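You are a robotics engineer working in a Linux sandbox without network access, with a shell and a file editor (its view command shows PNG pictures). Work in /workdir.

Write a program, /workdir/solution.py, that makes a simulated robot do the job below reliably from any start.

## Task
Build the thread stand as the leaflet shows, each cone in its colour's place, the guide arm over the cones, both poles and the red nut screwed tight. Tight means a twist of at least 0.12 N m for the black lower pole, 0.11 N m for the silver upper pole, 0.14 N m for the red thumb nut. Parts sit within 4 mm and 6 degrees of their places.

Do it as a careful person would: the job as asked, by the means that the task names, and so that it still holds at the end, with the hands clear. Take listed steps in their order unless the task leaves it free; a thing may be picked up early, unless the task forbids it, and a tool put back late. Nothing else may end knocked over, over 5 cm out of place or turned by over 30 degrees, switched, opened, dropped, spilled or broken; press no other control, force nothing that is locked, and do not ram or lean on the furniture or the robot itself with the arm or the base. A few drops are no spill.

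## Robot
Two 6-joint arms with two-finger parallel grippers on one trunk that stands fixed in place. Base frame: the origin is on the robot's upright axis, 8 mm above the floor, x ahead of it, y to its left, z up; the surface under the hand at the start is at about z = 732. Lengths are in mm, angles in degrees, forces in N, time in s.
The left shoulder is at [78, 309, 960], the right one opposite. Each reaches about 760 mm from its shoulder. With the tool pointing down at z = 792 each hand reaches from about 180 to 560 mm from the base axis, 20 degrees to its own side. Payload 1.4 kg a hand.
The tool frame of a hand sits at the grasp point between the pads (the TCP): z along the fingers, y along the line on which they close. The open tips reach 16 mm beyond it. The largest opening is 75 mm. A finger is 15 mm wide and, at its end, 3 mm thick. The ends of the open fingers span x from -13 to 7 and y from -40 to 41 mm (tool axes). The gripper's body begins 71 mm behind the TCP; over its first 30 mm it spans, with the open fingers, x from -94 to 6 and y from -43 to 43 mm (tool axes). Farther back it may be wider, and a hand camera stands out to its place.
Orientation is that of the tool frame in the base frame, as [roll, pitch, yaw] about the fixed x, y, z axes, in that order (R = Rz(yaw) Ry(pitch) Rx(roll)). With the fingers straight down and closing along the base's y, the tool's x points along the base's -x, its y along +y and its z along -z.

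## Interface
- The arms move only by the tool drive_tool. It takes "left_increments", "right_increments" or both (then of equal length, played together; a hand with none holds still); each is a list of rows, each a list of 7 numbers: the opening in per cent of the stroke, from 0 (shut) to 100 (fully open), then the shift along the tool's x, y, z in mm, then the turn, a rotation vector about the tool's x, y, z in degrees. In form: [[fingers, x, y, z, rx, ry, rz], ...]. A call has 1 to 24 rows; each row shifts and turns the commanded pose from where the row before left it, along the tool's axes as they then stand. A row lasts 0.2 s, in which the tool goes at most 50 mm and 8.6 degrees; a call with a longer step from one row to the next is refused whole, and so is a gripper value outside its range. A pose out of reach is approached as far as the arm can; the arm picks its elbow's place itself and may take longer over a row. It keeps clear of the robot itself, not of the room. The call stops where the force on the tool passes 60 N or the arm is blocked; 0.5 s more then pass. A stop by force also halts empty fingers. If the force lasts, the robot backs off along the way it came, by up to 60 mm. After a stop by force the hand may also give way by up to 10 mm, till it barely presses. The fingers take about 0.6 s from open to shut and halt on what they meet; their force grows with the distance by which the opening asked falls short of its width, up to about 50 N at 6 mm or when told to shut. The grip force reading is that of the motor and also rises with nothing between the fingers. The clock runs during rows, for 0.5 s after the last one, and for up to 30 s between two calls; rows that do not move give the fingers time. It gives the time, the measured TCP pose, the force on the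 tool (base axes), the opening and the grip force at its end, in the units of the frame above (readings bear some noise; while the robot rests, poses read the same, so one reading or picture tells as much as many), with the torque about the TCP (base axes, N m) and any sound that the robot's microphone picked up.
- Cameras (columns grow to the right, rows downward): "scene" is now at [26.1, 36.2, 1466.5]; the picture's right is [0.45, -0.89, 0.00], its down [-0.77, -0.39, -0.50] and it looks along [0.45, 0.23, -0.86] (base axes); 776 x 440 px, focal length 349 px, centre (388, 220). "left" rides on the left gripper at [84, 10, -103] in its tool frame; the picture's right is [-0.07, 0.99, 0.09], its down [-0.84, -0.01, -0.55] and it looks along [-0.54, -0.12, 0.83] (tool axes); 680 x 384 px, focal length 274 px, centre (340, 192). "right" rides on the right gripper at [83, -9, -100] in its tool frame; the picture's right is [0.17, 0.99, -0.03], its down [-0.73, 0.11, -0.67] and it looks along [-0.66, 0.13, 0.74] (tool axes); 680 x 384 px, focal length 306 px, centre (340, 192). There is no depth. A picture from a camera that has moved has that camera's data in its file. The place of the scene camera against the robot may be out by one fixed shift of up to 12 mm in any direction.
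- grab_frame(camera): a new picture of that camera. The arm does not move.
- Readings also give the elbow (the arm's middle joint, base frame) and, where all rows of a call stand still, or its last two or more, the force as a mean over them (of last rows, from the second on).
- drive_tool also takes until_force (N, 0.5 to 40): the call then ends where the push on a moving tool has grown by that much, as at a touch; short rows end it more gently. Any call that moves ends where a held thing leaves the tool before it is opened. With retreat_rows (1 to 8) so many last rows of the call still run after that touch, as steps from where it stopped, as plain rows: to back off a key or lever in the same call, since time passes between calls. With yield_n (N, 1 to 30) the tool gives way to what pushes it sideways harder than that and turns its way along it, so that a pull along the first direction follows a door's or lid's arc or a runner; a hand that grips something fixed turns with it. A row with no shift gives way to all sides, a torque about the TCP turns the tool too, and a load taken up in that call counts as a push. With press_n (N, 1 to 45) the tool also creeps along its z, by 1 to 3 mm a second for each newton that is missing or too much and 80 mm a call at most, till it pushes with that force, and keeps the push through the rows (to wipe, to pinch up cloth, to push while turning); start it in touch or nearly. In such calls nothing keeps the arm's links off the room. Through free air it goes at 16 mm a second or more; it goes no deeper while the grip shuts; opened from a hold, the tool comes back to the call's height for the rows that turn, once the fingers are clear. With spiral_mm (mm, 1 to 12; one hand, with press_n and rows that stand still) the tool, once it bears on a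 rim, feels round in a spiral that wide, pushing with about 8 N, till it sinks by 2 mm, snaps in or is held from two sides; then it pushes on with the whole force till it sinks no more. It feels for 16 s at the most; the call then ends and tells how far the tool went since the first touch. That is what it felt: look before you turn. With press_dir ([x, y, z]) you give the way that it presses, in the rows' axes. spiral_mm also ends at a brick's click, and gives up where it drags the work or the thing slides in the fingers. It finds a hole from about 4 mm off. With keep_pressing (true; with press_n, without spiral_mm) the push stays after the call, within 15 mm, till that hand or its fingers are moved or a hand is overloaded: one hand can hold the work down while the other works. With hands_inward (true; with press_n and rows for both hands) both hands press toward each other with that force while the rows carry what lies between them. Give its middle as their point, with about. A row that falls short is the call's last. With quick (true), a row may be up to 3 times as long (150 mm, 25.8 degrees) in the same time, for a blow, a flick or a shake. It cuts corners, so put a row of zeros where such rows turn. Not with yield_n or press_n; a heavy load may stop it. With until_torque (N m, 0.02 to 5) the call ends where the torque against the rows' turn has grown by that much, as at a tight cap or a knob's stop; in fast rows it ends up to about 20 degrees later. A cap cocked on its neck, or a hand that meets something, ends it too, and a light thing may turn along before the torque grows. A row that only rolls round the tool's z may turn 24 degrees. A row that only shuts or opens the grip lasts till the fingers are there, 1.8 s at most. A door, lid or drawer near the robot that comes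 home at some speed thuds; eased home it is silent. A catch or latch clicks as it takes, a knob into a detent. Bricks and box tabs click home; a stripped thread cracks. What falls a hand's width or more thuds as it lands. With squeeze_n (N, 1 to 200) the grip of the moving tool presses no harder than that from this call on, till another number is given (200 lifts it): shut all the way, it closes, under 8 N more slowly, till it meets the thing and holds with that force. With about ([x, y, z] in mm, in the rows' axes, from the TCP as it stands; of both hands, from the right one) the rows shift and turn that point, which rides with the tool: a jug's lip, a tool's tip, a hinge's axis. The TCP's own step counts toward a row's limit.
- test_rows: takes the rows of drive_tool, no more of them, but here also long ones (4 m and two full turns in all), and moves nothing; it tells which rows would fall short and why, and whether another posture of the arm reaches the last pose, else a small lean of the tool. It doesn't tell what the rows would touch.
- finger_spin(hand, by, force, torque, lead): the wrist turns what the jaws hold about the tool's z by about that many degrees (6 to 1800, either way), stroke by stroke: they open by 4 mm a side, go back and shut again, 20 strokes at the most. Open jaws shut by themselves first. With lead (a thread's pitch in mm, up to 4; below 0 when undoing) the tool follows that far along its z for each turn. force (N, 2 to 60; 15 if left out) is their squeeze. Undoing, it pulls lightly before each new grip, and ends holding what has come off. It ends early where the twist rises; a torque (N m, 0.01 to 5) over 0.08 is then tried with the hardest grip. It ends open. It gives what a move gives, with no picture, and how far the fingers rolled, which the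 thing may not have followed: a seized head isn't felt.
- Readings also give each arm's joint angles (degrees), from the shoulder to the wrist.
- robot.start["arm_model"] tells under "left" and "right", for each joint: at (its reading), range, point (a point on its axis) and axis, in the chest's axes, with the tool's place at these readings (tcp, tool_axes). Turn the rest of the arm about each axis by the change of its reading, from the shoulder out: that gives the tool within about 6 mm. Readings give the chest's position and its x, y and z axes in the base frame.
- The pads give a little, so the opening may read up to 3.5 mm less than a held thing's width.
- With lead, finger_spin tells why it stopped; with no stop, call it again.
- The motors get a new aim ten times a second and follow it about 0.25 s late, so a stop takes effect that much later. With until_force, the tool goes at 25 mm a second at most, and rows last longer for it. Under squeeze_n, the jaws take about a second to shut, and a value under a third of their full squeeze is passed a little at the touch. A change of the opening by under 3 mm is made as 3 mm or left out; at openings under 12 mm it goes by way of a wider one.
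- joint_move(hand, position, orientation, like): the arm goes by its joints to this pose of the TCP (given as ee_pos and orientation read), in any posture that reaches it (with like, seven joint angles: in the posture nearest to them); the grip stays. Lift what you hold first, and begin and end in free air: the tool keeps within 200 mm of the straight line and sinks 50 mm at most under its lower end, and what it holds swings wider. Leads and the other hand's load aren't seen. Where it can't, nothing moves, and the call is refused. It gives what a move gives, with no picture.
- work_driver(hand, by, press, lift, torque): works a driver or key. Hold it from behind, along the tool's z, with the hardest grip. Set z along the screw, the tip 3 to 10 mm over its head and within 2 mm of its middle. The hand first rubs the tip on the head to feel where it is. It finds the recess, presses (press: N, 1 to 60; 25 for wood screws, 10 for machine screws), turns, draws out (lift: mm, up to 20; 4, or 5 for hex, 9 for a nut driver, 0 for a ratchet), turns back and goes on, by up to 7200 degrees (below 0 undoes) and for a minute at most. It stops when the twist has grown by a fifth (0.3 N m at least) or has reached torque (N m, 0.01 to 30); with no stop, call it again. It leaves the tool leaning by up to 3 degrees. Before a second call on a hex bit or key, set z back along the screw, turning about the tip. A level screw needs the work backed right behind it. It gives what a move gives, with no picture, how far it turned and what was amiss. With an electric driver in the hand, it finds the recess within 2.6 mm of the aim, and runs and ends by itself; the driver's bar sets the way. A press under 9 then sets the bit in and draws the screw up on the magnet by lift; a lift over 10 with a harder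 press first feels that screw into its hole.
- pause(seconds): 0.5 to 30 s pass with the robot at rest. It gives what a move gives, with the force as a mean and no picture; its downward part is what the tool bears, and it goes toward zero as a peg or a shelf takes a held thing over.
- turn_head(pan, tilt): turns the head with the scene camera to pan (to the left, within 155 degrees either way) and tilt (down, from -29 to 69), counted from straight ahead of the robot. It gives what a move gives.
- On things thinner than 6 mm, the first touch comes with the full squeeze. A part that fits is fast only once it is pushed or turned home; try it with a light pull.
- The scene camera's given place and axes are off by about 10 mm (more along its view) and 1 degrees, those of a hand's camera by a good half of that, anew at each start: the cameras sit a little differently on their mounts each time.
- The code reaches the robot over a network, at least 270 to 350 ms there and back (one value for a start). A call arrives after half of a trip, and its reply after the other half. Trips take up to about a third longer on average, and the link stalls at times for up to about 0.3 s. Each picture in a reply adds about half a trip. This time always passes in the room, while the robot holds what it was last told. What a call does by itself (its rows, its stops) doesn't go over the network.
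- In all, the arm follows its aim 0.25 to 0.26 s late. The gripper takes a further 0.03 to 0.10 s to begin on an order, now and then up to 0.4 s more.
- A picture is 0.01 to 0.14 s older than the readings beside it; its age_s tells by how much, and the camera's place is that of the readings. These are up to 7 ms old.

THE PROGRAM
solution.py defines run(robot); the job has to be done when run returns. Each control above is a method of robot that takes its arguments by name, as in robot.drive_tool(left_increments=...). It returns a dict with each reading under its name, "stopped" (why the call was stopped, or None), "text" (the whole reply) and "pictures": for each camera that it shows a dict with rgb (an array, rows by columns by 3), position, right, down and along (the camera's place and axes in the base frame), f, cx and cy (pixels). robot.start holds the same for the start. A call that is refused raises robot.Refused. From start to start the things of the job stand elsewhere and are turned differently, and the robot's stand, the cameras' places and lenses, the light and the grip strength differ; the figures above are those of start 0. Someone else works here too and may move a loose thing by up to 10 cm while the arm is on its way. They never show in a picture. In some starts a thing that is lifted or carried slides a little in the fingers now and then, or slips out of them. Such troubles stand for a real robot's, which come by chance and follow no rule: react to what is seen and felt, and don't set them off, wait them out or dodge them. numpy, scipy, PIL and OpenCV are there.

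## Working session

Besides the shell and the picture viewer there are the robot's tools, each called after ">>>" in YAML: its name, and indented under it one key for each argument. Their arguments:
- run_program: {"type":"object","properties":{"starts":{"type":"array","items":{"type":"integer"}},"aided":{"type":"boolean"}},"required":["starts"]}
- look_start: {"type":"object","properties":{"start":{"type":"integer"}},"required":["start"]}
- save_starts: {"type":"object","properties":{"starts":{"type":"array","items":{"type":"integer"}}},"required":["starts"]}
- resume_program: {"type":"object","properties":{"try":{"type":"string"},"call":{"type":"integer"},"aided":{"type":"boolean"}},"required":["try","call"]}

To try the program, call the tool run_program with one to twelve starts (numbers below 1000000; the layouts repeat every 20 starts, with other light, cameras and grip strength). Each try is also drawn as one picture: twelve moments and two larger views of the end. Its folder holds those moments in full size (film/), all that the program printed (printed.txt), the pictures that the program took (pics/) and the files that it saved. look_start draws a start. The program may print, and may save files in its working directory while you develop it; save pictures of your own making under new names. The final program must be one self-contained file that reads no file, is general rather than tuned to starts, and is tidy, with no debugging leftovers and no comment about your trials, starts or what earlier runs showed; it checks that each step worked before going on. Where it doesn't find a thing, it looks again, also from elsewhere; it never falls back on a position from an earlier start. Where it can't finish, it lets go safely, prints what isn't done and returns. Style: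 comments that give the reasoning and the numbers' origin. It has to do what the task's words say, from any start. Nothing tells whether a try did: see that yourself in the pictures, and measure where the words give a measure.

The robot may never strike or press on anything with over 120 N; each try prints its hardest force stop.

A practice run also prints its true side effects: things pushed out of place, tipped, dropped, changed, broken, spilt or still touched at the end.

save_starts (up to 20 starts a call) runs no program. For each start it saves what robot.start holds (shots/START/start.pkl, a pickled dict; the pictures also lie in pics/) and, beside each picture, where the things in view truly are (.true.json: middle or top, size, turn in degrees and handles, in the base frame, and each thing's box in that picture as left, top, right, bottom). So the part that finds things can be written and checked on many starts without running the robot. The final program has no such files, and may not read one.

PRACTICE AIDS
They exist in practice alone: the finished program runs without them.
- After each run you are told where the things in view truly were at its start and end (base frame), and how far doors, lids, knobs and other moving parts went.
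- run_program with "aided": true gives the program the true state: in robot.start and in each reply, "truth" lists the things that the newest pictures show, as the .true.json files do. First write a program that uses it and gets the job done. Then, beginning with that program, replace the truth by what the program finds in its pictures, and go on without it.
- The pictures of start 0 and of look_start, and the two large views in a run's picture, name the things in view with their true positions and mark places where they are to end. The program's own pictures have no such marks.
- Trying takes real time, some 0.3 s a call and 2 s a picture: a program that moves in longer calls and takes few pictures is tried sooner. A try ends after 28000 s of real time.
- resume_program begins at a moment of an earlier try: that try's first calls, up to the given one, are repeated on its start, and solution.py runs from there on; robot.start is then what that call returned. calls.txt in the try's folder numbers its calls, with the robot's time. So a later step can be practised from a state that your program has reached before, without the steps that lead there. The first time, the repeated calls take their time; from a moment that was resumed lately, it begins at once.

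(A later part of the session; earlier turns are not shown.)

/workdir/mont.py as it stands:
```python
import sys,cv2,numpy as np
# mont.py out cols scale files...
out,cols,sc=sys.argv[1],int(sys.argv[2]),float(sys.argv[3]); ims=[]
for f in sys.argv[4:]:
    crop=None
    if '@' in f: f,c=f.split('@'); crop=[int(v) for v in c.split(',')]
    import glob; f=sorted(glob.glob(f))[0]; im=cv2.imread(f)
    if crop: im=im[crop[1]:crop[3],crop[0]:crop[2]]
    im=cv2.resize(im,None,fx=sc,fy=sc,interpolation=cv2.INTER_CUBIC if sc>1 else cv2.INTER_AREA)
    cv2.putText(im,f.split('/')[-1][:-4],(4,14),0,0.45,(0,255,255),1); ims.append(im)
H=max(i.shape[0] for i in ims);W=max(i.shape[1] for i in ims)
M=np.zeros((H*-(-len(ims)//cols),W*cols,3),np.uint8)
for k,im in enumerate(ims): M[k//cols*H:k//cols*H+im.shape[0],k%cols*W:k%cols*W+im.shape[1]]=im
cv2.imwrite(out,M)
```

View /workdir/m.png

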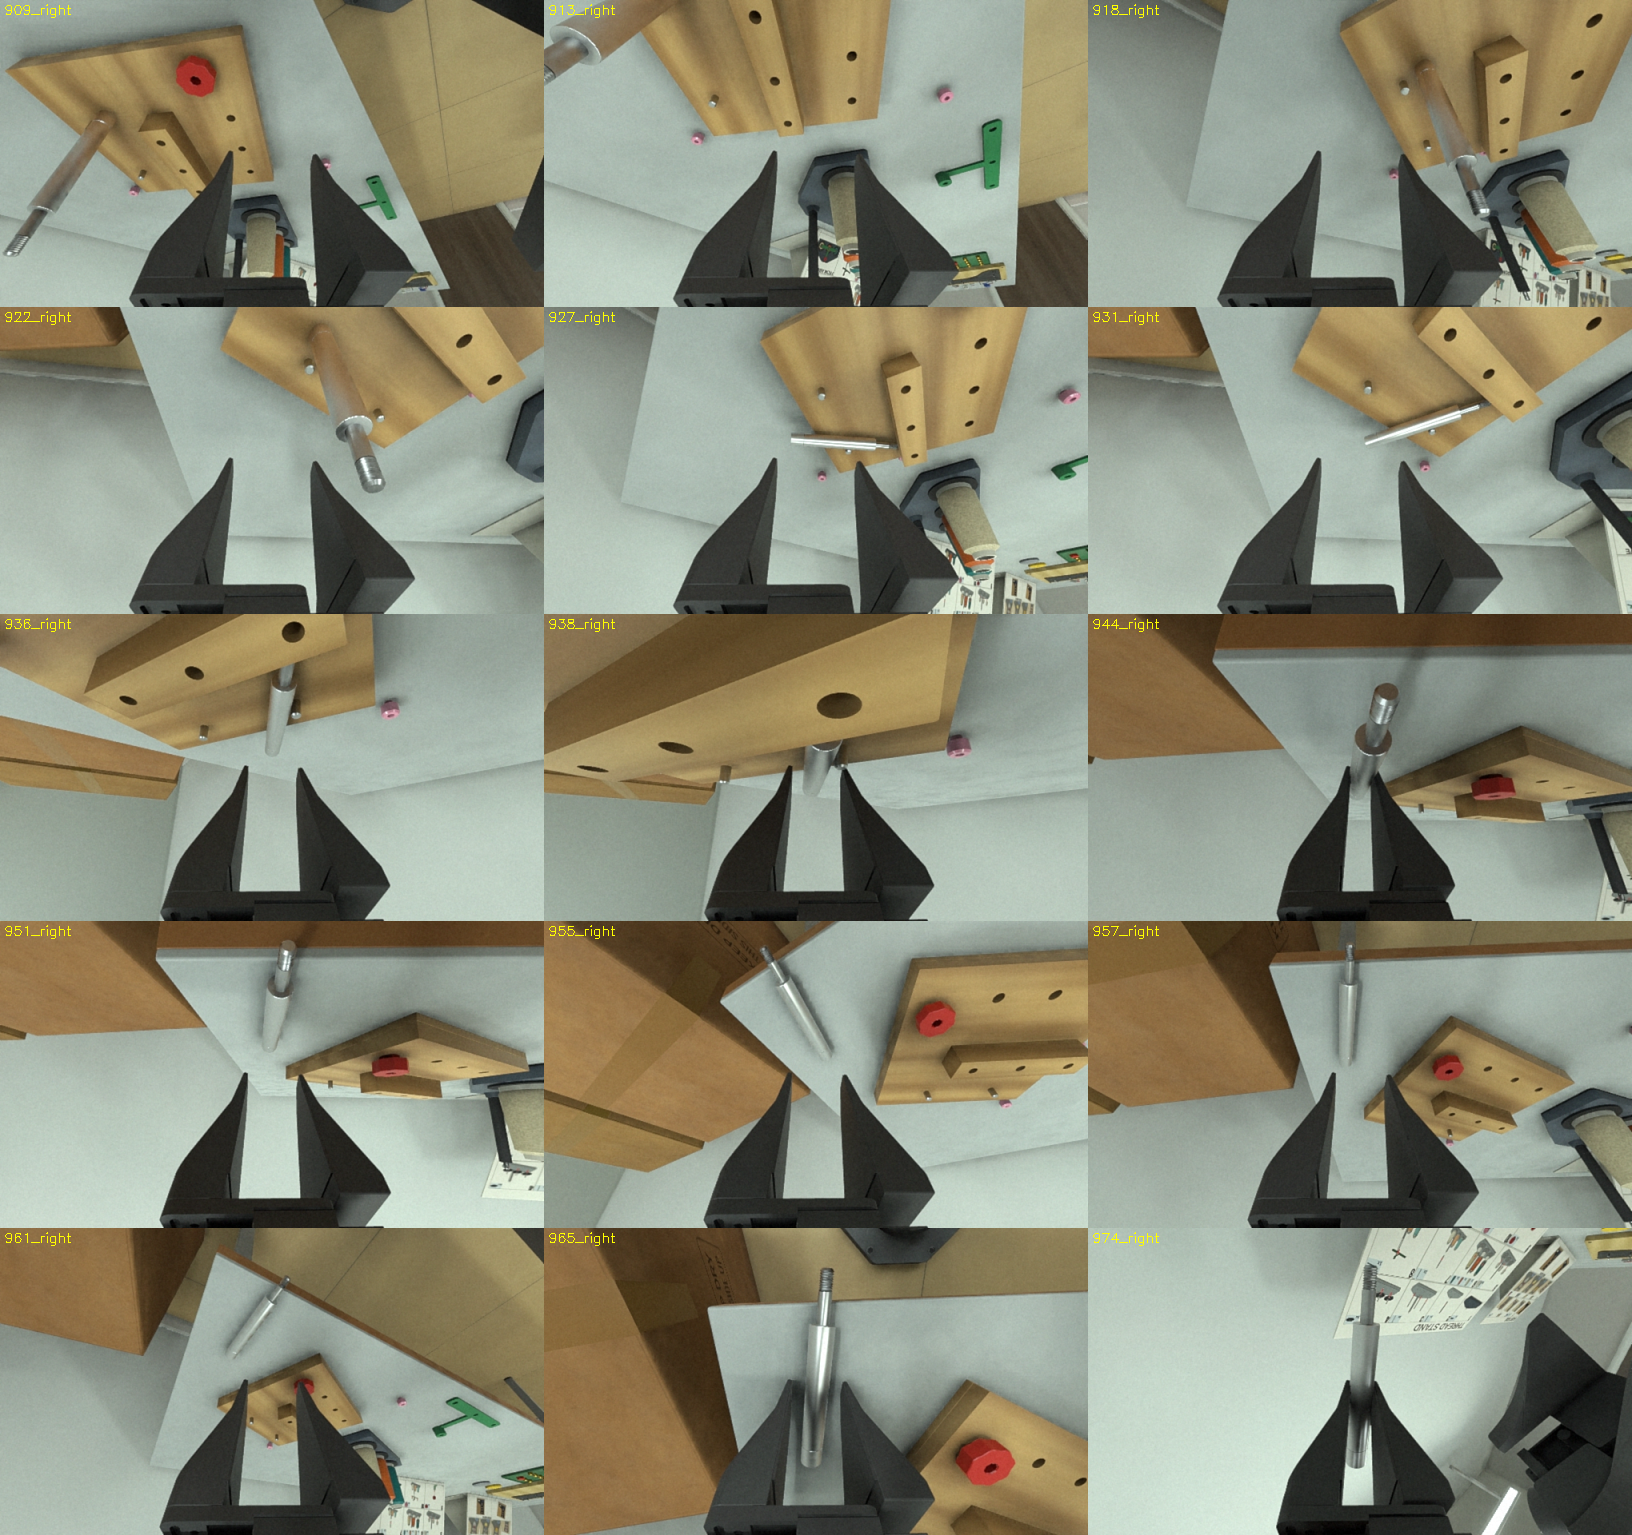

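```bash
cd /workdir && P=runs/039_start535/pics && python3 mont.py m.png 3 0.8 $P/909_right.png $P/913_right.png $P/918_right.png $P/922_right.png $P/927_right.png $P/931_right.png $P/936_right.png $P/938_right.png $P/944_right.png $P/951_right.png $P/955_right.png $P/957_right.png $P/961_right.png $P/965_right.png $P/974_right.png
```

```text
(no output)
```

View /workdir/m.png

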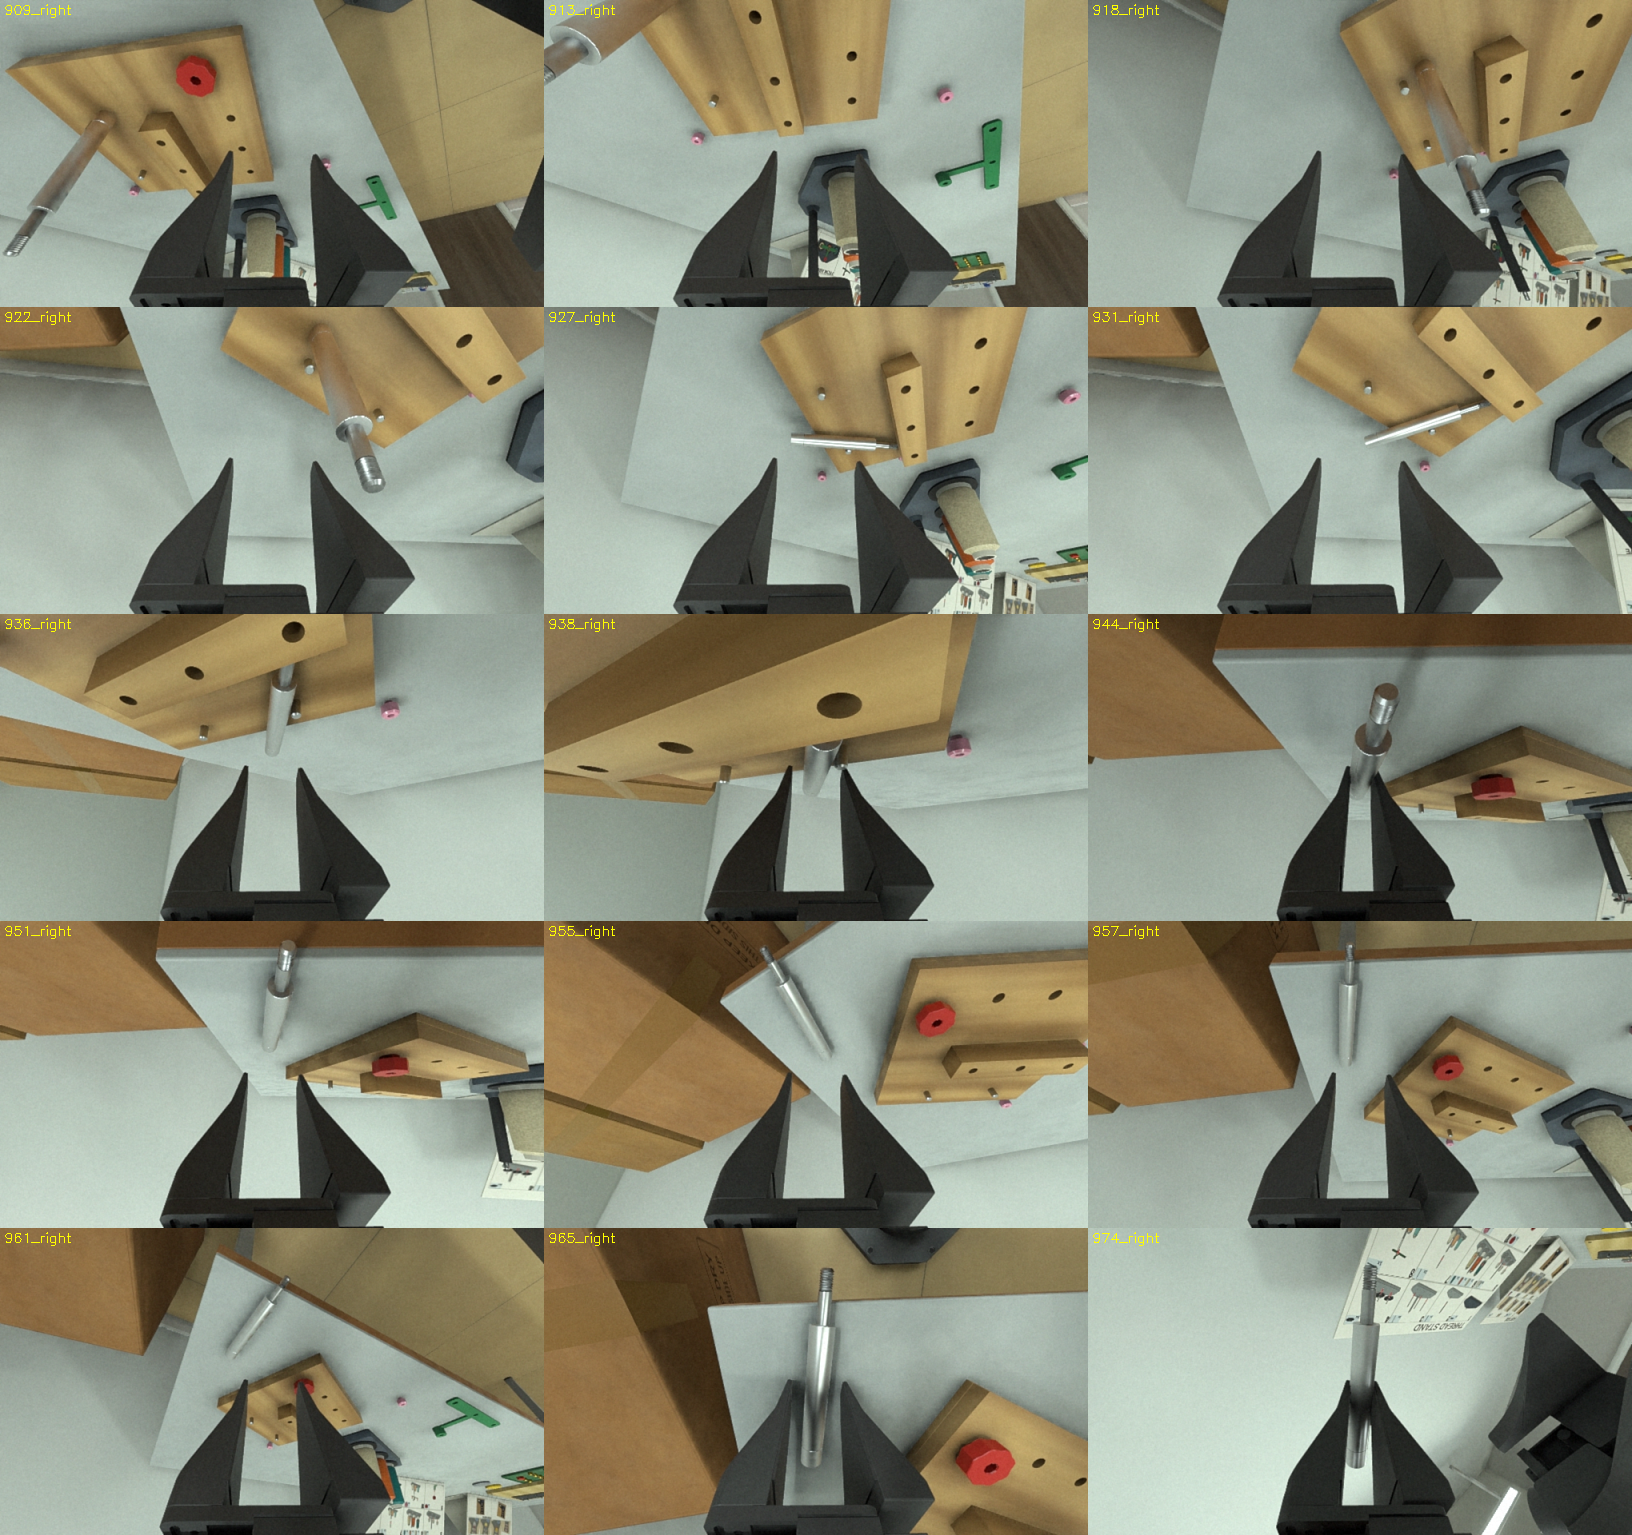

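```bash
cd /workdir && cat src/g_look.py
```

```text
# ----------------------------------------------------------------------------
# Looking around.
# ----------------------------------------------------------------------------
def watch(rig, hand, point, cost, reserved=()):
    """Bring a hand's camera to where it sees a point. cost(yaw, pitch, distance) ranks the
    viewpoints. Returns whether one could be reached."""
    world, arm = rig.world, rig.arms[hand]
    room, blockers = Room(world, hand, reserved=reserved), world.blockers([OTHER[hand]])
    options = itertools.product(heading(point - arm.root) + np.arange(-90, 91, 15), range(-30, 61, 15),
                                (170, 210, 260, 320, 390, 470))
    routes = 0
    for option in sorted(options, key=lambda option: cost(*option)):
        T = rig.viewpoint(hand, point, *option)
        q, eye = arm.solve(T), (T @ world.cameras[hand].relative())[:3, 3]
        if joint_room(q) > 4 and q[2] > 42 and world.visible(point[None], eye, blockers)[0] and room.around(q) > 28:
            try:
                rig.go(hand, T)
                return True
            except NoWay:
                routes += 1
                if routes == 3:
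                    break
    return False


def near(yaw, pitch, distance):
    """A cost for watch: how far a viewpoint is from this one."""
    return lambda y, p, d: abs(wrap(y - yaw)) + abs(p - pitch) + abs(d - distance) / 4


def face(rig, hand, thing, side, distance=230):
    """Bring a camera close to a thing, so many degrees aside of the arm's direction."""
    P = thing.point(thing.shape.cloud)
    top = level(P.mean(0)) + Z * (P[:, 2].max() + 3)
    top += 8 * unit(level(ROOTS[hand] - top))       # in front of a spindle that it may sit on
    return watch(rig, hand, top, near(heading(top - ROOTS[hand]) + side, 15, distance))


def look_at(rig, hand, thing, side, distance=230):
    """Whether a thing shows in a close picture."""
    return face(rig, hand, thing, side, distance) and thing in rig.look(hand).found


def confirm(rig, hand, thing):
    """Look at a thing from other sides until it shows."""
    return any(thing in rig.world.things and look_at(rig, hand, thing, side) for side in (35, -35, 0))


def overlook(rig, pan=15):
    """A picture from the head, with all that it shows taken in. The arms and their shadows get out of the way first."""
    with suppress(Trouble):
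        for hand in HANDS:
            rig.park(hand)
    if norm(np.subtract(rig.reply["head pan, tilt"], (pan, 57))) > 2:
        rig.call("turn_head", pan=pan, tilt=57)
    view = rig.picture("scene")
    if rig.world.unseen_height:
        find_table(rig.world, view)
    view.found = keep_up(rig.world, view)
    find_missing(rig.world, view)
    if pan == 15:
        note_changes(rig.world, view)
    return view


def close_shots(rig, thing):
    """Close pictures of a thing from three sides."""
    world, hand, shots = rig.world, nearest_hand(thing.pose()[:3, 3]), []
    rig.park(OTHER[hand])
    for side in (35, -35, 0):
        if face(rig, hand, thing, side, 210):
            view = rig.picture(hand)
            world.track(view)
            shots.append(shot_of(world, view, thing))
    return shots


def examine(rig, thing):
    """From afar, a fallen part can't be told from a standing one, nor always from clutter.
    Keep the pose that suits close pictures best, if any does."""
    world, shots = rig.world, close_shots(rig, thing)
    support, T, leaning = likeliest_pose(world, shots, thing.kind, shots and possible_poses(world, shots, thing))
    debug("examined", thing.kind, "%.2f" % support, thing.point(thing.shape.middle), support and (apply(T, thing.shape.middle), round(tilt_of(T))), leaning)
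    # Steel mirrors the table, which dims its edges, and most where it lies flat.
    if not support or support < (0.38 if is_fallen_rod(thing.kind, T) else 0.48 if thing.kind in STEEL else 0.6):
        world.dismiss(thing)
    else:
        thing.put(world.table, inv(world.table.pose()) @ T, 0.25 * freedom(thing.kind, T, 5, leaning))
        thing.steady = thing.examined = True


def loose_parts(world):
    return [t for t in world.things if t.parent is world.table and t.kind not in ("foot", "rack", "leaflet")]


def search_views(rig, kind):
    """Pictures of the whole table: from the head, then from the hands, first where the thing was missed."""
    world = rig.world
    for pan in (15, 15, 40, -15, 15):
        yield overlook(rig, pan)
    places = [world.missed[kind][1][:2, 3]] if kind in world.missed else []
    for place in places + [(x, y) for y in (550, 300, 50, -50, -250) for x in (350, 580)]:
        point = np.array([*place, world.table_z() + 110])
        hand = nearest_hand(point)
        rig.park(OTHER[hand])
        if watch(rig, hand, point, near(heading(point - ROOTS[hand]), -15, 260)):
            yield rig.look(hand)


def look_for(rig, kind):
    """Search until all things of a kind are known for sure, standing or fallen, or all the table has been seen."""
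    world, views, count = rig.world, search_views(rig, kind), KIT[kind]

    def doubtful():
        return [t for t in loose_parts(world) if t.kind == kind and not t.examined
                and (not t.steady or kind == "eyelet" or kind in world.missed)]

    while True:
        for thing in doubtful():
            examine(rig, thing)
        if len(world.all(kind)) >= count:
            return
        view = next(views, None)
        if view is None:
            world.phantoms.clear()      # one of them may have been real
            return
        if view.found and len(world.all(kind)) < count:
            find_fallen(world, view, kind)


def calibrate(rig, hand):
    """Show the arm's camera the known things from varied postures; that tells the arm's errors."""
    world, root = rig.world, ROOTS[hand]
    foot = world.one("foot").pose()[:3, 3]
    own = [t.pose()[:3, 3] for t in world.things if t.kind in (CONES if hand == "left" else ("rack", "guide arm"))]
    own = np.mean(own or [foot], axis=0)
    matched = 0
    for share, yaw, pitch, distance in ((0.5, 0, -15, 280), (0.5, 30, 0, 280), (1, 0, 0, 210), (1, -30, -15, 210),
                                        (0, -45, 0, 210), (0, 0, 15, 210), (0, 45, 0, 210)):
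        point = foot + share * (own - foot)
        if watch(rig, hand, point + Z * 110, near(heading(point - root) + yaw, pitch, distance)):
            view = rig.picture(hand)
            if rig.opening[hand] > 30 and world.fit_fingers(view, hand):
                rig.fingers(hand, 25)
                view = rig.picture(hand)
                world.fit_fingers(view, hand)
            matched += len(keep_up(world, view)) > 1
            if matched > 2:
                find_missing(world, view)
    rig.fingers(hand, STROKE)
    rig.park(hand)
    if matched < 4:
        raise Trouble("the %s camera's pictures don't agree with the head's" % hand)


def survey(rig):
    """Find the kit, learn the arms' errors and read the leaflet. Returns the cones from left to right."""
    world = rig.world
    if not world.table_patches:
        view = world.view("scene", rig.robot.start["pictures"]["scene"])
        find_table(world, view)
        if find_one(world, view, "foot"):
            find_leaflet(world, view)       # it stands tall enough to be in an arm's way
    for hand in HANDS:
        rig.opening[hand] = STROKE
        rig.park(hand)
    for pan in (10, 35, -12):
        overlook(rig, pan)
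    if not world.one("foot") or not world.one("leaflet"):
        raise Trouble("the foot or the leaflet doesn't show")
    for hand in HANDS:
        calibrate(rig, hand)
    world.unseen_height = 0.0
    orders = [read_colour_order(world, overlook(rig))]
    for hand, side in itertools.product(HANDS, (0, 30, -30)):
        if orders[-1] and orders.count(orders[-1]) > 1:
            break
        point = world.one("leaflet").point(on_leaflet([(0, 100)])[0] - 5 * Y)
        if watch(rig, hand, point, near(heading(point - ROOTS[hand]) + side, 30, 320)):
            view = rig.look(hand)
            if world.fit(view, [world.one("leaflet")], world.blockers()):
                orders.append(read_colour_order(world, view))
    else:
        raise Trouble("the cones' colours can't be read from the leaflet")
    for kind in KIT:
        look_for(rig, kind)
    return orders[-1]
```

```bash
cd /workdir && sed -n 1,420p src/e_find.py
```

```text
# ----------------------------------------------------------------------------
# Finding things by colour. Colours are taken against the grey table in the same
# picture, as logarithms, which cancels the light and the camera's colour cast:
# (lightness, red against green, blue against green), lowest and highest.
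# ----------------------------------------------------------------------------
COLOURS = {
    "foot": ((-1.5, -0.3, 0.035), (-0.25, -0.02, 0.35)),
    "rack": ((-1.4, 0.13, -0.9), (0.1, 0.55, -0.2)),
    "guide arm": ((-9, -9, -0.9), (0.1, -0.22, -0.16)),
    "teal cone": ((-9, -9, -0.16), (0, -0.35, 0.4)),
    "orange cone": ((-9, 0.4, -9), (0.1, 1.1, -0.33)),
    "cream cone": ((-1.0, -0.05, -0.4), (0.4, 0.16, -0.07)),
    "dish": ((-9, -0.12, -0.2), (-0.8, 0.25, 0.09)),
    "lower pole": ((-9, -0.15, -0.5), (-0.95, 0.55, 0.15)),
    "nut": ((-9, 0.65, -0.55), (0, 9, 0.4)),
    "eyelet": ((-1.5, 0.17, 0.02), (0.4, 0.8, 0.45)),
}
CARRIERS = {"rack": RACK_TOP, "foot": FOOT_TOP, "guide arm": GUIDE_TOP}      # flat things that others may lie on
KIT = {"foot": 1, "rack": 1, "guide arm": 1, "teal cone": 1, "orange cone": 1, "cream cone": 1, "lower pole": 1,
       "dish": 3, "centre": 3, "nut": 1, "eyelet": 3, "upper pole": 1, "spindle": 3}


def paint(view, bodies, grow=0):
    """The pixels that these (shape, pose, scale) cover."""
    mask, C = np.zeros(view.rgb.shape[:2], np.uint8), view.camera.pose()
    for shape, T, scale in bodies:
        for cloud in shape.clouds:
            P = apply(T, cloud * scale)
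            P = P[(P - C[:3, 3]) @ C[:3, 2] > 15]
            if len(P) > 2:
                corners = cv2.convexHull(np.round(view.project(P, C) * 8).astype(np.int32))
                cv2.fillConvexPoly(mask, corners, 1, shift=3)
    return cv2.dilate(mask, np.ones((2 * grow + 1,) * 2, np.uint8)) > 0


def bodies_of(things):
    return [(t.shape, t.pose(), t.scale()) for t in things]


def depth_in(outline, P):
    return cv2.pointPolygonTest(outline, (float(P[0]), float(P[1])), True)


def within_reach(world, P, margin=-10):
    """Whether a point may be over the table, and is within an arm's length (760) of a shoulder."""
    return (np.hypot(P[0] - 60, abs(P[1]) - 300) < 780
            and depth_in(cv2.convexHull(np.vstack(world.table_patches)), P) > margin)


def sample(image, uv):
    return cv2.remap(image, np.asarray(uv, np.float32), None, cv2.INTER_LINEAR, borderMode=cv2.BORDER_REPLICATE)


def pixels_of(view, uv):
    return tuple(np.clip(np.round(uv), 0, view.size - 1).astype(int).T[::-1])


def tones(world, view):
    """The picture as (lightness, red, blue) against the bare table."""
    if view.tones is None:
        logs = np.log(view.smooth + 4)
        raw = np.dstack([logs.mean(2), logs[..., 0] - logs[..., 1], logs[..., 2] - logs[..., 1]])
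        grid = np.dstack(np.meshgrid(np.arange(0, view.size[0], 4), np.arange(0, view.size[1], 4)))
        P, some = view.on_plane(grid, world.table_z()), raw[::4, ::4]
        grey = (np.abs(some[..., 1:]).max(2) < 0.25) & (some[..., 0] > np.percentile(some[..., 0], 95) - 0.6)
        bare = grey & (np.abs(P[..., 0] - 480) < 220) & (np.abs(P[..., 1] - 150) < 480)
        bare &= ~paint(view, bodies_of(world.things))[::4, ::4]
        view.tones = raw - np.median(some[bare if bare.sum() > 100 else grey if grey.any() else ...], axis=0)
    return view.tones


def find_table(world, view):
    """Note the largest patch of the table's grey in this picture. Behind, it may run on into the wall."""
    mask = cv2.inRange(tones(world, view), (-0.4, -0.07, -0.07), (0.3, 0.07, 0.07))
    mask[paint(view, bodies_of(world.things), 2)] = 255
    mask = cv2.morphologyEx(mask, cv2.MORPH_OPEN, np.ones((7, 7), np.uint8))
    mask[paint(view, world.robot_bodies(), 12)] = 0
    patches, _ = cv2.findContours(mask, cv2.RETR_EXTERNAL, cv2.CHAIN_APPROX_SIMPLE)
    corners = cv2.approxPolyDP(max(patches, key=cv2.contourArea), 1, True)
    world.table_patches.append(view.on_plane(corners, world.table_z())[..., :2].astype(np.float32))


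def note_changes(world, view):
    """Mark what has turned up since the head's last picture in which no part was missing.
    Shadows don't count: they are darker than before and have no sharp edges."""
    logs, square = np.log(view.smooth + 20), np.ones((3, 3), np.uint8)
    if world.backdrop is not None:
        before, bare, racked = world.backdrop
        steep = norm(cv2.morphologyEx(logs - before, cv2.MORPH_GRADIENT, square), axis=2)
        sharp = cv2.dilate((steep > 0.12 + 2 * np.median(steep)).astype(np.uint8), square)
        view.changed = bare & ((cv2.erode(sharp, square, iterations=2) > 0) | ((logs - before).min(2) > 0.1))
        for thing, home, pixels in racked:      # where nothing has changed, a spindle has dropped back into its hole
            if thing not in world.things and len(world.all("spindle")) < 3 and sharp[pixels].mean() < 0.4:
                world.add("spindle", world.one("rack"), home, lying(0.2, tilt=0.4))
    if all(len(world.all(kind)) == count for kind, count in KIT.items()):
        bare = ~paint(view, bodies_of([t for t in world.things if t.kind not in CARRIERS]), 2)
        racked = [(t, t.home, paint(view, bodies_of([t]))) for t in world.things if t.parent is world.one("rack")]
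        world.backdrop = logs, bare, racked


def centre_contrast(world, view, tops):
    """How clearly a centre's top shows at each of these points: a light disc (r = 15)
    with a dark hole (r = 4), lighter than most of what is around it."""
    tone = tones(world, view)
    hole, top, around = (sample(tone, view.project(tops[:, None] + ring(r, 0, 12))) for r in (0.8, 9.5, 19.5))
    top_light = np.percentile(top[..., 0], 20, axis=1)
    neutral = np.abs(np.median(top[..., 1:], axis=1)).max(1) < 0.12
    return neutral * np.min([top_light + 0.25, top_light - hole[..., 0].mean(1),
                             np.percentile(top[..., 0] - around[..., 0], 25, axis=1)], axis=0)


def colour_mask(world, view, kind):
    tone = tones(world, view)
    if kind in COLOURS:
        return cv2.inRange(tone, *COLOURS[kind]) > 0
    # White and steel have the table's hue, so they are told by their lightness against what is around.
    light = np.clip(tone[..., 0] * 100 + 180, 0, 255).astype(np.uint8)
    around = cv2.medianBlur(np.maximum(light, 150)[::3, ::3], 31)
    against = light - cv2.resize(around, tuple(view.size.tolist())).astype(float)
    if kind == "centre":
        return (against > 9) & (np.abs(tone[..., 1:]).max(2) < 0.09)
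    return (np.abs(against) > 12) & (np.abs(tone[..., 1:]).max(2) < 0.4)


def is_fallen_rod(kind, T):
    """A steel rod that lies flat mirrors the table. Its edges are faint then, but it gleams."""
    return kind in STEEL and on_its_side(T)


def has_colour(world, view, thing):
    """Whether the picture has the thing's colour where the thing is believed to show."""
    if thing.kind == "centre" and thing.parent is world.table and tilt_of(thing.pose()) < 5:
        return centre_contrast(world, view, thing.point(ring(2, thing.shape.high[2], 6))).max() > 0.02
    P = thing.point(thing.shape.cloud[::len(thing.shape.cloud) // 300 + 1])
    uv = view.project(P)
    seen = view.inside(uv) & world.visible(P, view.camera.pose()[:3, 3], world.blockers(), thing)
    pixels = pixels_of(view, uv[seen])
    if not seen.any():
        return True
    if thing.kind in COLOURS:
        return colour_mask(world, view, thing.kind)[pixels].mean() > 0.3
    if is_fallen_rod(thing.kind, thing.pose()):
        gleam = cv2.dilate(colour_mask(world, view, thing.kind).astype(np.uint8), np.ones((9, 9), np.uint8))
        return gleam[pixels].mean() > 0.3
    return thing.match > 0.25 and colour_mask(world, view, "lower pole")[pixels].mean() < 0.35


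def resting_pose(kind, R, scale):
    """The pose of a part that is turned by R and rests with its middle over the origin."""
    shape = SHAPES[kind]
    return pose(R, -scale * (level(R @ shape.middle) + Z * (shape.cloud @ R[2]).min()))


# How far a fallen part's axis is from upright, by its profile; an eyelet also rests on stem and rim.
FALLEN_TILTS = {"eyelet": (54, 90), "spindle": (90,), "lower pole": (90,), "upper pole": (90,), "centre": (100,),
                "nut": (90,), **{cone: (94,) for cone in CONES}}


def resting_turns(kind, fallen):
    """The ways a part can be turned as it rests on a level face."""
    if kind in CARRIERS:
        turns = [turn(Z * yaw) for yaw in range(0, 360, 6)]
    else:
        turns = [np.eye(3)]
        if fallen:
            turns += [turn(X * 180)] * (kind in ("eyelet", "nut", "centre"))
            turns += [turn(Z * yaw) @ turn(X * tilt)
                      for tilt in FALLEN_TILTS.get(kind, ()) for yaw in range(0, 360, 15)]
    return turns


def resting_place(world, view, kind, uv, height):
    """The point under a thing whose middle, height above its support, shows at uv."""
    for carrier in world.things if kind not in CARRIERS else ():
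        if carrier.kind in CARRIERS and carrier.parent is world.table:
            top = CARRIERS[carrier.kind] * carrier.scale()
            P = view.on_plane(uv, world.table_z() + top + height) - Z * height
            if carrier.shape.distance(apply(inv(carrier.pose()), [P - Z]) / carrier.scale())[0] < 1:
                return P
    return view.on_plane(uv, world.table_z() + height) - Z * height


def best_overlap(world, view, kind, mask, unknown, blob, turns):
    """The resting poses, moved to where their silhouettes cover a blob best: (overlap, pose)."""
    shape, scale, results = SHAPES[kind], world.belief.x[world.size][0], []
    left, top, width, height = blob
    middle = np.array([left + (width - 1) / 2, top + (height - 1) / 2])
    for rest in (resting_pose(kind, R, scale) for R in turns):
        lift = apply(rest, shape.middle * scale)[2]
        drawn = paint(view, [(shape, shifted(rest, resting_place(world, view, kind, middle, lift)), scale)])
        x, y, w, h = cv2.boundingRect(drawn.astype(np.uint8))
        if not w:
            continue
        # The silhouette with a border of three pixels, slid over the blob.
        inner = np.pad(drawn[y:y + h, x:x + w], 3).astype(np.float32)
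        border = cv2.dilate(inner, np.ones((7, 7), np.uint8)) - inner
        slide = np.abs([width - w, height - h]) // 2 + np.array([w, h]) // 4 + 2
        size, at = tuple((2 * slide + [w + 6, h + 6]).tolist()), (x + (w - 1) / 2, y + (h - 1) / 2)
        coloured, hidden = cv2.getRectSubPix(mask, size, at), cv2.getRectSubPix(unknown, size, at)
        covered, spilt, covered_up = (cv2.matchTemplate(a, b, cv2.TM_CCORR)
                                      for a, b in ((coloured, inner), (coloured, border), (hidden, inner)))
        overlap = covered / (inner.sum() - 0.8 * covered_up + spilt)
        _, best, _, where = cv2.minMaxLoc(overlap)
        uv = middle + (where - slide) * (best > 0)
        results.append((best, shifted(rest, resting_place(world, view, kind, uv, lift))))
    return sorted(results, key=lambda result: -result[0])


def overlaps_others(world, thing):
    P = thing.point(thing.shape.cloud[::3])
    return any(t is not thing and t.kind not in CARRIERS
               and t.shape.distance(apply(inv(t.pose()), P) / t.scale()).min() < -5 for t in world.things)


def guess_by_patches(world, view, kind, mask, unknown, fallen):
    """Poses whose silhouettes cover patches of a mask, the best first."""
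    shape, eye, mask = SHAPES[kind], view.camera.pose()[:3, 3], mask & ~unknown
    joined = cv2.morphologyEx(mask.astype(np.uint8), cv2.MORPH_CLOSE, np.ones((3, 3), np.uint8))
    _, _, stats, middles = cv2.connectedComponentsWithStats(joined)
    mask, unknown, guesses = mask.astype(np.float32), unknown.astype(np.float32), []
    for (*blob, area), middle in zip(stats[1:], middles[1:]):
        if area < 4:
            continue
        P = view.on_plane(middle, world.table_z() + shape.middle[2])
        across = 2 * shape.radius * view.f / norm(P - eye)
        if within_reach(world, P) and area > 0.02 * across ** 2 and 0.25 * across < max(blob[2:]) < 4 * across:
            guesses += best_overlap(world, view, kind, mask, unknown, blob, resting_turns(kind, fallen))[:1]
    last = world.missed.get(kind)       # a thing that is missed is most likely near where it was
    guesses.sort(key=lambda guess: (apart(guess[1], last[1])[0] / 800 if last else 0) - guess[0])
    return [T for overlap, T in guesses if overlap > (0.4 if kind in COLOURS else 0.2)]


def guess_centres(world, view, unknown):
    """Poses of upright centres, from dark dots that a light disc surrounds."""
    light = cv2.GaussianBlur(tones(world, view)[..., 0], (0, 0), 0.8)
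    dots = (light == cv2.erode(light, np.ones((5, 5)))) & (light < cv2.blur(light, (15, 15)) + 0.02) & ~unknown
    height, guesses = SHAPES["centre"].high[2], []
    dots = np.argwhere(dots)[:30000, ::-1]
    for floor in world.table_z() + np.array([0, FOOT_TOP]) if len(dots) else ():
        contrast = centre_contrast(world, view, view.on_plane(dots, floor + height))
        for i in np.flatnonzero(contrast > 0.05):
            place = resting_place(world, view, "centre", dots[i], height)
            if abs(place[2] - floor) < 6 and within_reach(world, place):
                guesses.append((contrast[i], pose(p=place)))
    return [T for _, T in sorted(guesses, key=lambda guess: -guess[0])]


def is_phantom(world, thing):
    middle = thing.point(thing.shape.middle)
    return any(kind == thing.kind and norm(middle - place) < 15 for kind, place in world.phantoms)


def plausible(world, view, thing):
    return has_colour(world, view, thing) and not overlaps_others(world, thing) and not is_phantom(world, thing)


def try_pose(world, view, kind, T, spread, ignore=None):
    """Add a thing to the world if the picture shows it about at T."""
    thing = world.add(kind, world.table, inv(world.table.pose()) @ T, spread)
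    if world.fit(view, [thing], world.blockers(), lambda t: plausible(world, view, t), ignore):
        return thing
    world.forget(thing)
    return None


def trial(world, view, kind, T, spread, ignore=None):
    """How well try_pose would match, and at which pose. Nothing is changed."""
    before = world.belief.x.copy(), world.belief.P.copy()
    thing = try_pose(world, view, kind, T, spread, ignore)
    result = (thing.support, thing.pose()) if thing else (0.0, T)
    if thing:
        world.forget(thing)
    world.belief.x, world.belief.P = before
    return result


def freedom(kind, T, shift, leaning=False):
    """The doubt in a guessed pose. A part that leans on an edge may be at any height and tilt."""
    spin = 4.0 * (kind in CARRIERS) + 10.0 * (5 < tilt_of(T) < 175)
    return lying(shift, spin, 6, 10) if leaning else lying(shift, spin)


def coverage(world, view, thing):
    """How well a thing's silhouette and its colour in the picture cover each other."""
    inner, mask = paint(view, bodies_of([thing])), colour_mask(world, view, thing.kind)
    return (inner & mask).sum() / (1 + (inner | mask & paint(view, bodies_of([thing]), 6)).sum())


def overhang(world, view, thing, T):
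    """How much of a thing's colour shows just outside its silhouette at T, as a share of that silhouette."""
    body = [(thing.shape, T, thing.scale())]
    alike = bodies_of([t for t in world.things if t.kind in (thing.kind, "nut") and t is not thing])
    inner, around = paint(view, body, 2), paint(view, body, 16) & ~paint(view, alike, 3)
    return (colour_mask(world, view, thing.kind) & around & ~inner).sum() / (1 + inner.sum())


def rod_merits(view, grey, P, radii):
    """How well a steel rod shows with its axis at each of many rows of points. It mirrors the room
    as stripes, so it is full of edges that run its way, whereas the rim of a board has only one."""
    C, maps = view.camera.pose(), view.edge_maps()
    uv, across = view.project(P, C), np.cross(unit(P[:, -1] - P[:, 0]), unit(P.mean(1) - C[:3, 3]))
    side = view.project(P + unit(across)[:, None] * radii[:, None], C) - uv
    way = np.round(np.arctan2(*(uv[:, -1] - uv[:, 0]).T) / np.pi * -8).astype(int) % 8
    inside = np.array([maps[(way, *pixels_of(view, uv + k * side))] for k in np.linspace(-1, 1, 6)])
    outside = np.mean([maps[(way, *pixels_of(view, uv + k * (side + 4 * unit(side))))] for k in (-1, 1)], axis=0)
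    merits = (inside.mean(0) + inside[[0, -1]].min(0) - outside) * grey[pixels_of(view, uv)]
    return merits.mean(0) * np.minimum(1, 1.6 * norm(across, axis=1))       # end on, it proves nothing


def bed_heights(world, thing, places, radius):
    """How high a ball comes to lie at each of some places, if it sinks straight down from 6 cm over the table."""
    P, middle = places + Z * (world.table_z() + 60), thing.point(thing.shape.middle)
    near = [t for t in world.things
            if t is not thing and norm(level(t.point(t.shape.middle) - middle)) < t.shape.radius + 130]
    for _ in range(10):
        free = np.min([P[:, 2] - world.table_z()]
                      + [t.shape.distance(apply(inv(t.pose()), P) / t.scale()) for t in near], axis=0)
        P[:, 2] -= np.maximum(free - radius, 0)
    return P[:, 2]


def likeliest_rod(world, shots, thing):
    """Breed random places and headings for a fallen rod near where it was sighted. Its height and slope follow,
    since it bears on something on either side of its middle. Returns the merit (0.6 to 1.2 for a real rod)
    and the pose of the best."""
    shape, scale, sighting, random = thing.shape, thing.scale(), thing.sighting, np.random.default_rng(0)
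    marks, centre = np.linspace(2, shape.high[2] - 2, 16), level(thing.point(shape.middle))
    radii = scale * np.array([next(s.r0 for s in shape.solids if z < s.z1) for z in marks])
    along = scale * (marks - shape.middle[2])
    grid = centre + np.array(list(itertools.product(range(-130, 131, 2), range(-130, 131, 2), [0])))
    bed = bed_heights(world, thing, grid, radii[0]).reshape(131, 131)
    others = bodies_of([t for t in world.things if t is not thing and t.kind not in CARRIERS])
    greys = [~colour_mask(world, view, "rack") & ~paint(view, others, 2) for view, _ in shots]

    def laid(middles, ways):
        P = middles[:, None] + ways[:, None] * along[:, None]
        heights = bed[tuple(np.clip((P - centre + 131) // 2, 0, 130).astype(int).T[:2])].T - radii[0] + radii
        slopes = (heights[:, None, 8:] - heights[:, :8, None]) / (along[8:] - along[:8, None])
        spans = (heights[:, :8, None] - slopes * along[:8, None]).reshape(len(P), -1)
        slope = slopes.reshape(len(P), -1)[np.arange(len(P)), spans.argmax(1)]
        return middles + np.outer(spans.max(1), Z), unit(ways + np.outer(slope, Z))

    places, ways = random.normal(size=(2, 20000, 3)) * (22, 22, 0)
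    places, ways = centre + places, unit(ways)
    for width in (3, 2, 1.2, 0.6, 0.3, 0):
        middles, axes = laid(places, ways)
        P = middles[:, None] + axes[:, None] * along[:, None]
        merits = np.mean([rod_merits(view, grey, P, radii) for (view, _), grey in zip(shots, greys)], axis=0)
        if sighting is not None:
            merits *= 0.4 + 0.6 * np.minimum(sighting.changed[pixels_of(sighting, sighting.project(P))].mean(0) * 2, 1)
        best = np.repeat(np.argsort(-merits)[:30], 40)
        noise = width * random.normal(size=(3, len(best), 3)) * np.outer(np.arange(len(best)) % 40 > 0, (1, 1, 0))
        places, ways = places[best] + noise[0] + 3 * noise[1, :, :1] * ways[best], unit(ways[best] + noise[2] / 50)
    # A spindle's ends are alike. It is easier to right if the far one counts as its top.
    middle, axis = middles[best[0]], axes[best[0]]
    flip = thing.kind == "spindle" and axis @ (unit(level(middle - ROOTS[nearest_hand(middle)])) + Z) < 0
    R = turn(swing(Z, -axis if flip else axis))
    return merits.max(), pose(R, middle - R @ shape.middle * scale)


def shot_of(world, view, thing):
    """A picture to be used after the arms have moved on, with all that may hide a thing in it."""
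    view.camera = Still(view.camera)
    return view, [blocker for blocker in world.blockers() if blocker[3] is not thing]


def likeliest_pose(world, shots, kind, guesses):
    """Of some (pose, whether it leans on something), the one that suits some (view, blockers) best
    once it is fitted to them. Returns the share of its edges that show, the pose, and whether it leans."""
    belief, scale, results = world.belief, world.belief.x[world.size][0], []
    before, shape = (belief.x, belief.P), SHAPES[kind]
    for T, leaning in guesses:
        belief.x, belief.P = before[0].copy(), np.zeros_like(before[1])
        spread = freedom(kind, T, 1 + shape.radius / 8, leaning) * (0.2 if is_fallen_rod(kind, T) else 1)
        thing = world.add(kind, world.table, inv(world.table.pose()) @ T, spread)
        support = covered = 0.0
        for view, blockers in shots:
            thing.loosen(lying(0.3, height=0))
            world.fit(view, [thing], blockers + [(shape, inv(thing.pose()), scale, thing)])
            support += thing.support / len(shots)
            covered += coverage(world, view, thing) / len(shots)
        # The right face leads by 0.1 to 0.4. A leaning pose can mimic any other, so it has to do clearly better.
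        merit = support + covered - 0.12 * leaning + 0.04 * (tilt_of(T) < 5)
        results.append((merit, support, thing.pose(), leaning))
        world.forget(thing)
    belief.x, belief.P = before
    return max(results, key=lambda result: result[0], default=(0, 0, None, False))[1:]


def possible_poses(world, shots, thing):
    """The ways in which a part can rest about where it is believed to be, for likeliest_pose."""
    kind, T, view = thing.kind, thing.pose(), shots[0][0]
    if kind in STEEL:
        merit, fallen = likeliest_rod(world, shots, thing)
        debug(" rod %.2f" % merit)
        merit *= within_reach(world, apply(fallen, thing.shape.middle), 12)     # the table's edge has stripes too
        return ([(fallen, abs(tilt_of(fallen) - 90) > 1)] * int(merit > 0.5)
                + [(T, False)] * int(tilt_of(T) < 5 and kind != "spindle"))
    blob = cv2.boundingRect(paint(view, bodies_of([thing])).astype(np.uint8))
    mask = colour_mask(world, view, kind).astype(np.float32) * (kind in COLOURS)
    turns = [turn(Z * heading(T[:3, 0]))] if kind in CARRIERS else resting_turns(kind, True)
    return [(T, True)] + [(T, False) for _, T in best_overlap(world, view, kind, mask, 0 * mask, blob, turns)]


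def find_by_change(world, view, kind):
    """White and steel have no colour of their own, so look for their shape in what has changed."""
    known = bodies_of([t for t in world.things if t.kind not in CARRIERS]) + world.robot_bodies()
    unknown = paint(view, known, 2) | ~world.backdrop[1]
    for T in guess_by_patches(world, view, kind, view.changed, unknown, True):
        thing = world.add(kind, world.table, inv(world.table.pose()) @ T, freedom(kind, T, 3))
        # A dropped rod rolls by up to 30 cm; a change much farther off is something else.
        if not is_phantom(world, thing) and (kind not in world.missed or apart(T, world.missed[kind][1])[0] < 450):
            view.camera, thing.sighting = Still(view.camera), view
            return thing
        world.forget(thing)
    return None
```

```bash
cd /workdir && sed -n 420,575p src/e_find.py
```

```text
def find_one(world, view, kind, fallen=False):
    """Look in a picture for one more thing of a kind; add it to the world if it is there."""
    vague = kind in CARRIERS or fallen and kind not in COLOURS
    others = [t for t in world.things if t.kind not in CARRIERS or vague or t.kind == "rack" and kind in CONES]
    unknown = paint(view, bodies_of(others) + world.robot_bodies(), 1)
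    if kind == "centre" and not fallen:
        guesses = guess_centres(world, view, unknown)
    else:
        guesses = guess_by_patches(world, view, kind, colour_mask(world, view, kind), unknown, fallen)
    for T, leaning in itertools.product(guesses[:5], (False, True)[:1 + fallen]):
        # The rack's board is square, so its holes and block have to tell its front.
        spins = (0, 90, 180, 270) if kind == "rack" else (0,)
        spin = min(spins, key=lambda spin: abs(wrap(heading(T[:3, 1]) + spin)))
        ray = view.camera.pose()[:3, 3] - T[:3, 3]
        T = shifted(T @ pose(turn(Z * spin)), 9 * leaning * unit(ray))
        thing = try_pose(world, view, kind, T, freedom(kind, T, 2 + 0.004 * norm(ray), leaning))
        if thing:
            return thing
    return None


def find_fallen(world, view, kind):
    """The same for a thing that may lie on any face."""
    if kind not in COLOURS and view.changed is not None:
        return find_by_change(world, view, kind) or "pole" in kind and find_on_rack(world, view, kind)
    return find_one(world, view, kind, fallen=True) or "pole" in kind and find_on_rack(world, view, kind)


def find_leaflet(world, view):
    """Slide the leaflet's pattern of ink and paper over the table behind the foot."""
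    ink = on_leaflet([(-130, 232), (-150, 238), (-170, 240), (-185, 240), (135, 60), (150, 65), (172, 65), (185, 60),
                      (145, 35), (175, 35), (-55, 218), (40, 222), (70, 217), (150, 224), (180, 217), (-165, 128),
                      (-140, 122), (-70, 126), (-40, 120)])
    paper = on_leaflet([(u, v) for u in (-195, -95, 10, 95, 205) for v in (272, 95)]
                       + [(60, 308), (120, 308), (190, 308), (-160, 205), (160, 18), (100, 45), (-110, 45),
                          (10, 45), (105, 150), (205, 150), (10, 150)])
    light = cv2.GaussianBlur(tones(world, view)[..., 0], (0, 0), 1.2)
    foot, C, guesses = world.one("foot").pose()[:3, 3], view.camera.pose(), []
    places = foot + np.array(list(itertools.product(range(40, 400, 7), range(-350, 550, 7), [0])))
    for yaw, size in itertools.product(range(-122, -57, 4), np.arange(0.76, 1.07, 0.05)):
        R = turn(Z * yaw)
        dark, bright = (sample(light, view.project(places[:, None] + P @ R.T * size, C)) for P in (ink, paper))
        contrast = bright.mean(1) - 2 * bright.std(1) - np.maximum(dark, -0.9).mean(1)
        guesses.append((contrast.max(), size, pose(R, level(places[contrast.argmax()]))))
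    for _, size, T in sorted(guesses, key=lambda guess: -guess[0])[:3]:
        world.belief.reset(world.leaflet_size, size, [0.025])
        leaflet = world.add("leaflet", world.table, T, lying(8, 3, 2, 0.5))
        if world.fit(view, [leaflet], world.blockers(), lambda t: t.match > 0.75):
            break
        world.forget(leaflet)


def read_colour_order(world, view):
    """The cones from left to right, from step 6 and from the picture of the finished stand.
    None unless one order fits clearly best."""
    leaflet, tone = world.one("leaflet"), tones(world, view)
    printed = {"teal cone": (-0.7, 0.0), "orange cone": (0.6, -0.5), "cream cone": (0.05, -0.2)}
    misfits = dict.fromkeys(itertools.permutations(CONES), 0.0)
    for spots in ([(-77.5, 164), (-53.5, 160), (-30.5, 156)], [(34.5, 46), (54.5, 42.5), (72, 39)]):
        P = leaflet.point(on_leaflet(spots))
        uv = np.round(view.project(P)).astype(int)
        if (view.inside(uv) & world.visible(P, view.camera.pose()[:3, 3], world.blockers(), leaflet)).all():
            for order in misfits:
                misfits[order] += np.sum((tone[uv[:, 1], uv[:, 0], 1:] - [printed[cone] for cone in order]) ** 2)
    first, second = sorted(misfits, key=misfits.get)[:2]
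    return first if misfits[second] - misfits[first] > 0.2 else None


def find_on_rack(world, view, kind):
    """The poles mirror the rack, so there they show by their edges rather than their colour.
    They stand behind its block, one on either side."""
    rack = world.one("rack")
    if rack is None:
        return None
    others = paint(view, bodies_of([t for t in world.things if t is not rack]), 2)
    trials = [trial(world, view, kind, pose(p=rack.point([x, 63, RACK_TOP])), lying(11), others) for x in (-43, 43)]
    support, T = max(trials, key=lambda result: result[0])
    return try_pose(world, view, kind, T, lying(4), others) if support > 0.65 else None


def find_missing(world, view):
    """Add whatever of the kit isn't known yet and shows in this picture. Steel that was missed is left
    to a closer search, since wood grain can pass for it."""
    for kind, count in KIT.items():
        sought = kind != "spindle" and not (kind in STEEL and kind in world.missed)
        while sought and len(world.all(kind)) < count:
            thing = (find_on_rack if "pole" in kind else find_one)(world, view, kind)
            if thing is None:
                break
            if kind == "rack":
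                for place in RACK_SPINDLES:
                    world.add("spindle", thing, pose(p=place), lying(0.2, tilt=0.4))
        if kind == "foot" and world.one("foot") and not world.one("leaflet") and view.camera.parent is world.head:
            find_leaflet(world, view)


def refit(world, view, thing):
    """Try whether the picture agrees clearly better if the thing has moved a little.
    In a hand it may have slid farther; to believe that takes a still better fit."""
    before, match, support = world.belief.P, thing.match, thing.support
    held = isinstance(thing.parent, Arm)

    def better(t):
        if held:    # too dark there to go by colour; but had it slid very far, it would have fallen out
            return t.support > support + gain and apart(t.home, t.relative())[0] < 0.6 * t.shape.radius
        likely = plausible if t.parent is world.table else has_colour
        return t.support > support + gain and t.match > 0.7 and likely(world, view, t)

    for width, gain in ((1, 0.15), (2.7, 0.3))[:1 + (held and support < 0.65)]:
        world.belief.P = before.copy()
        thing.loosen(width * thing.leeway())
        if world.fit(view, [thing], world.blockers(), better):
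            thing.absorb()
            return True
    world.belief.P, thing.match, thing.support = before, match, support
    return False


def follow_slide(world, view, rod):
    """A rod that has slid down in the fingers still lies on its old side edges. So see whether they run on below it."""
    eye, P = view.camera.pose()[:3, 3], rod.point(np.outer(np.arange(1, 46), -Z))
    side = unit(np.cross(P[-1] - P[0], P[0] - eye)) * rod.shape.solids[0].r0 * rod.scale()
    left, right = view.project(P - side), view.project(P + side)
    others = paint(view, bodies_of([t for t in world.things if t.kind in RODS and t is not rod]), 2)
    shows = world.visible(P, eye, world.blockers(), rod)
    for uv in (left, right):
        offset, weight = view.nearest_edges(uv, unit(right - left), 1.0)
        shows &= (np.abs(offset) < 1.2) & (weight > 0.4) & view.inside(uv) & ~others[pixels_of(view, uv)]
    run = np.cumsum(shows - 0.6)
    if run.max() > 1.8:     # some 5 mm of edges; a smaller slide is within the fit's reach
        debug("slid", rod.kind, run.argmax() + 1, "%.1f" % run.max())
        rod.local = rod.home = rod.local @ pose(p=-Z * (run.argmax() + 1))
        rod.loosen(0.5 * rod.leeway()[:, 6:])
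        world.fit(view, [rod], world.blockers())


def relocate(world, view, carrier):
    """Look all over a picture for the foot or the rack; what stands on it goes along."""
    family = [t for t in world.things if t.root() is carrier]
    world.things = [t for t in world.things if t not in family]
    twin = find_one(world, view, carrier.kind)
    if twin:
        carrier.put(world.table, twin.relative(), lying(2, 1))
        world.forget(twin)
    world.things = family + world.things


def follow_stand(world, view):
    """A push or a twist can slide the foot, which by then is partly hidden. Try whether it and the parts
    that sit fast on it agree better with a picture if they have moved as a whole."""
    belief, foot, fits = world.belief, world.one("foot"), []
    parts = [t for t in world.things if t.parent is foot and t.kind not in ("guide arm", "eyelet")]
    homes = [shifted(t.home, Z * (t.local - t.home)[2, 3] * (t.kind in THREADS)) for t in parts]
    before, places = (belief.x, belief.P), [t.local for t in parts]
    for thing, home in zip(parts, homes):
```

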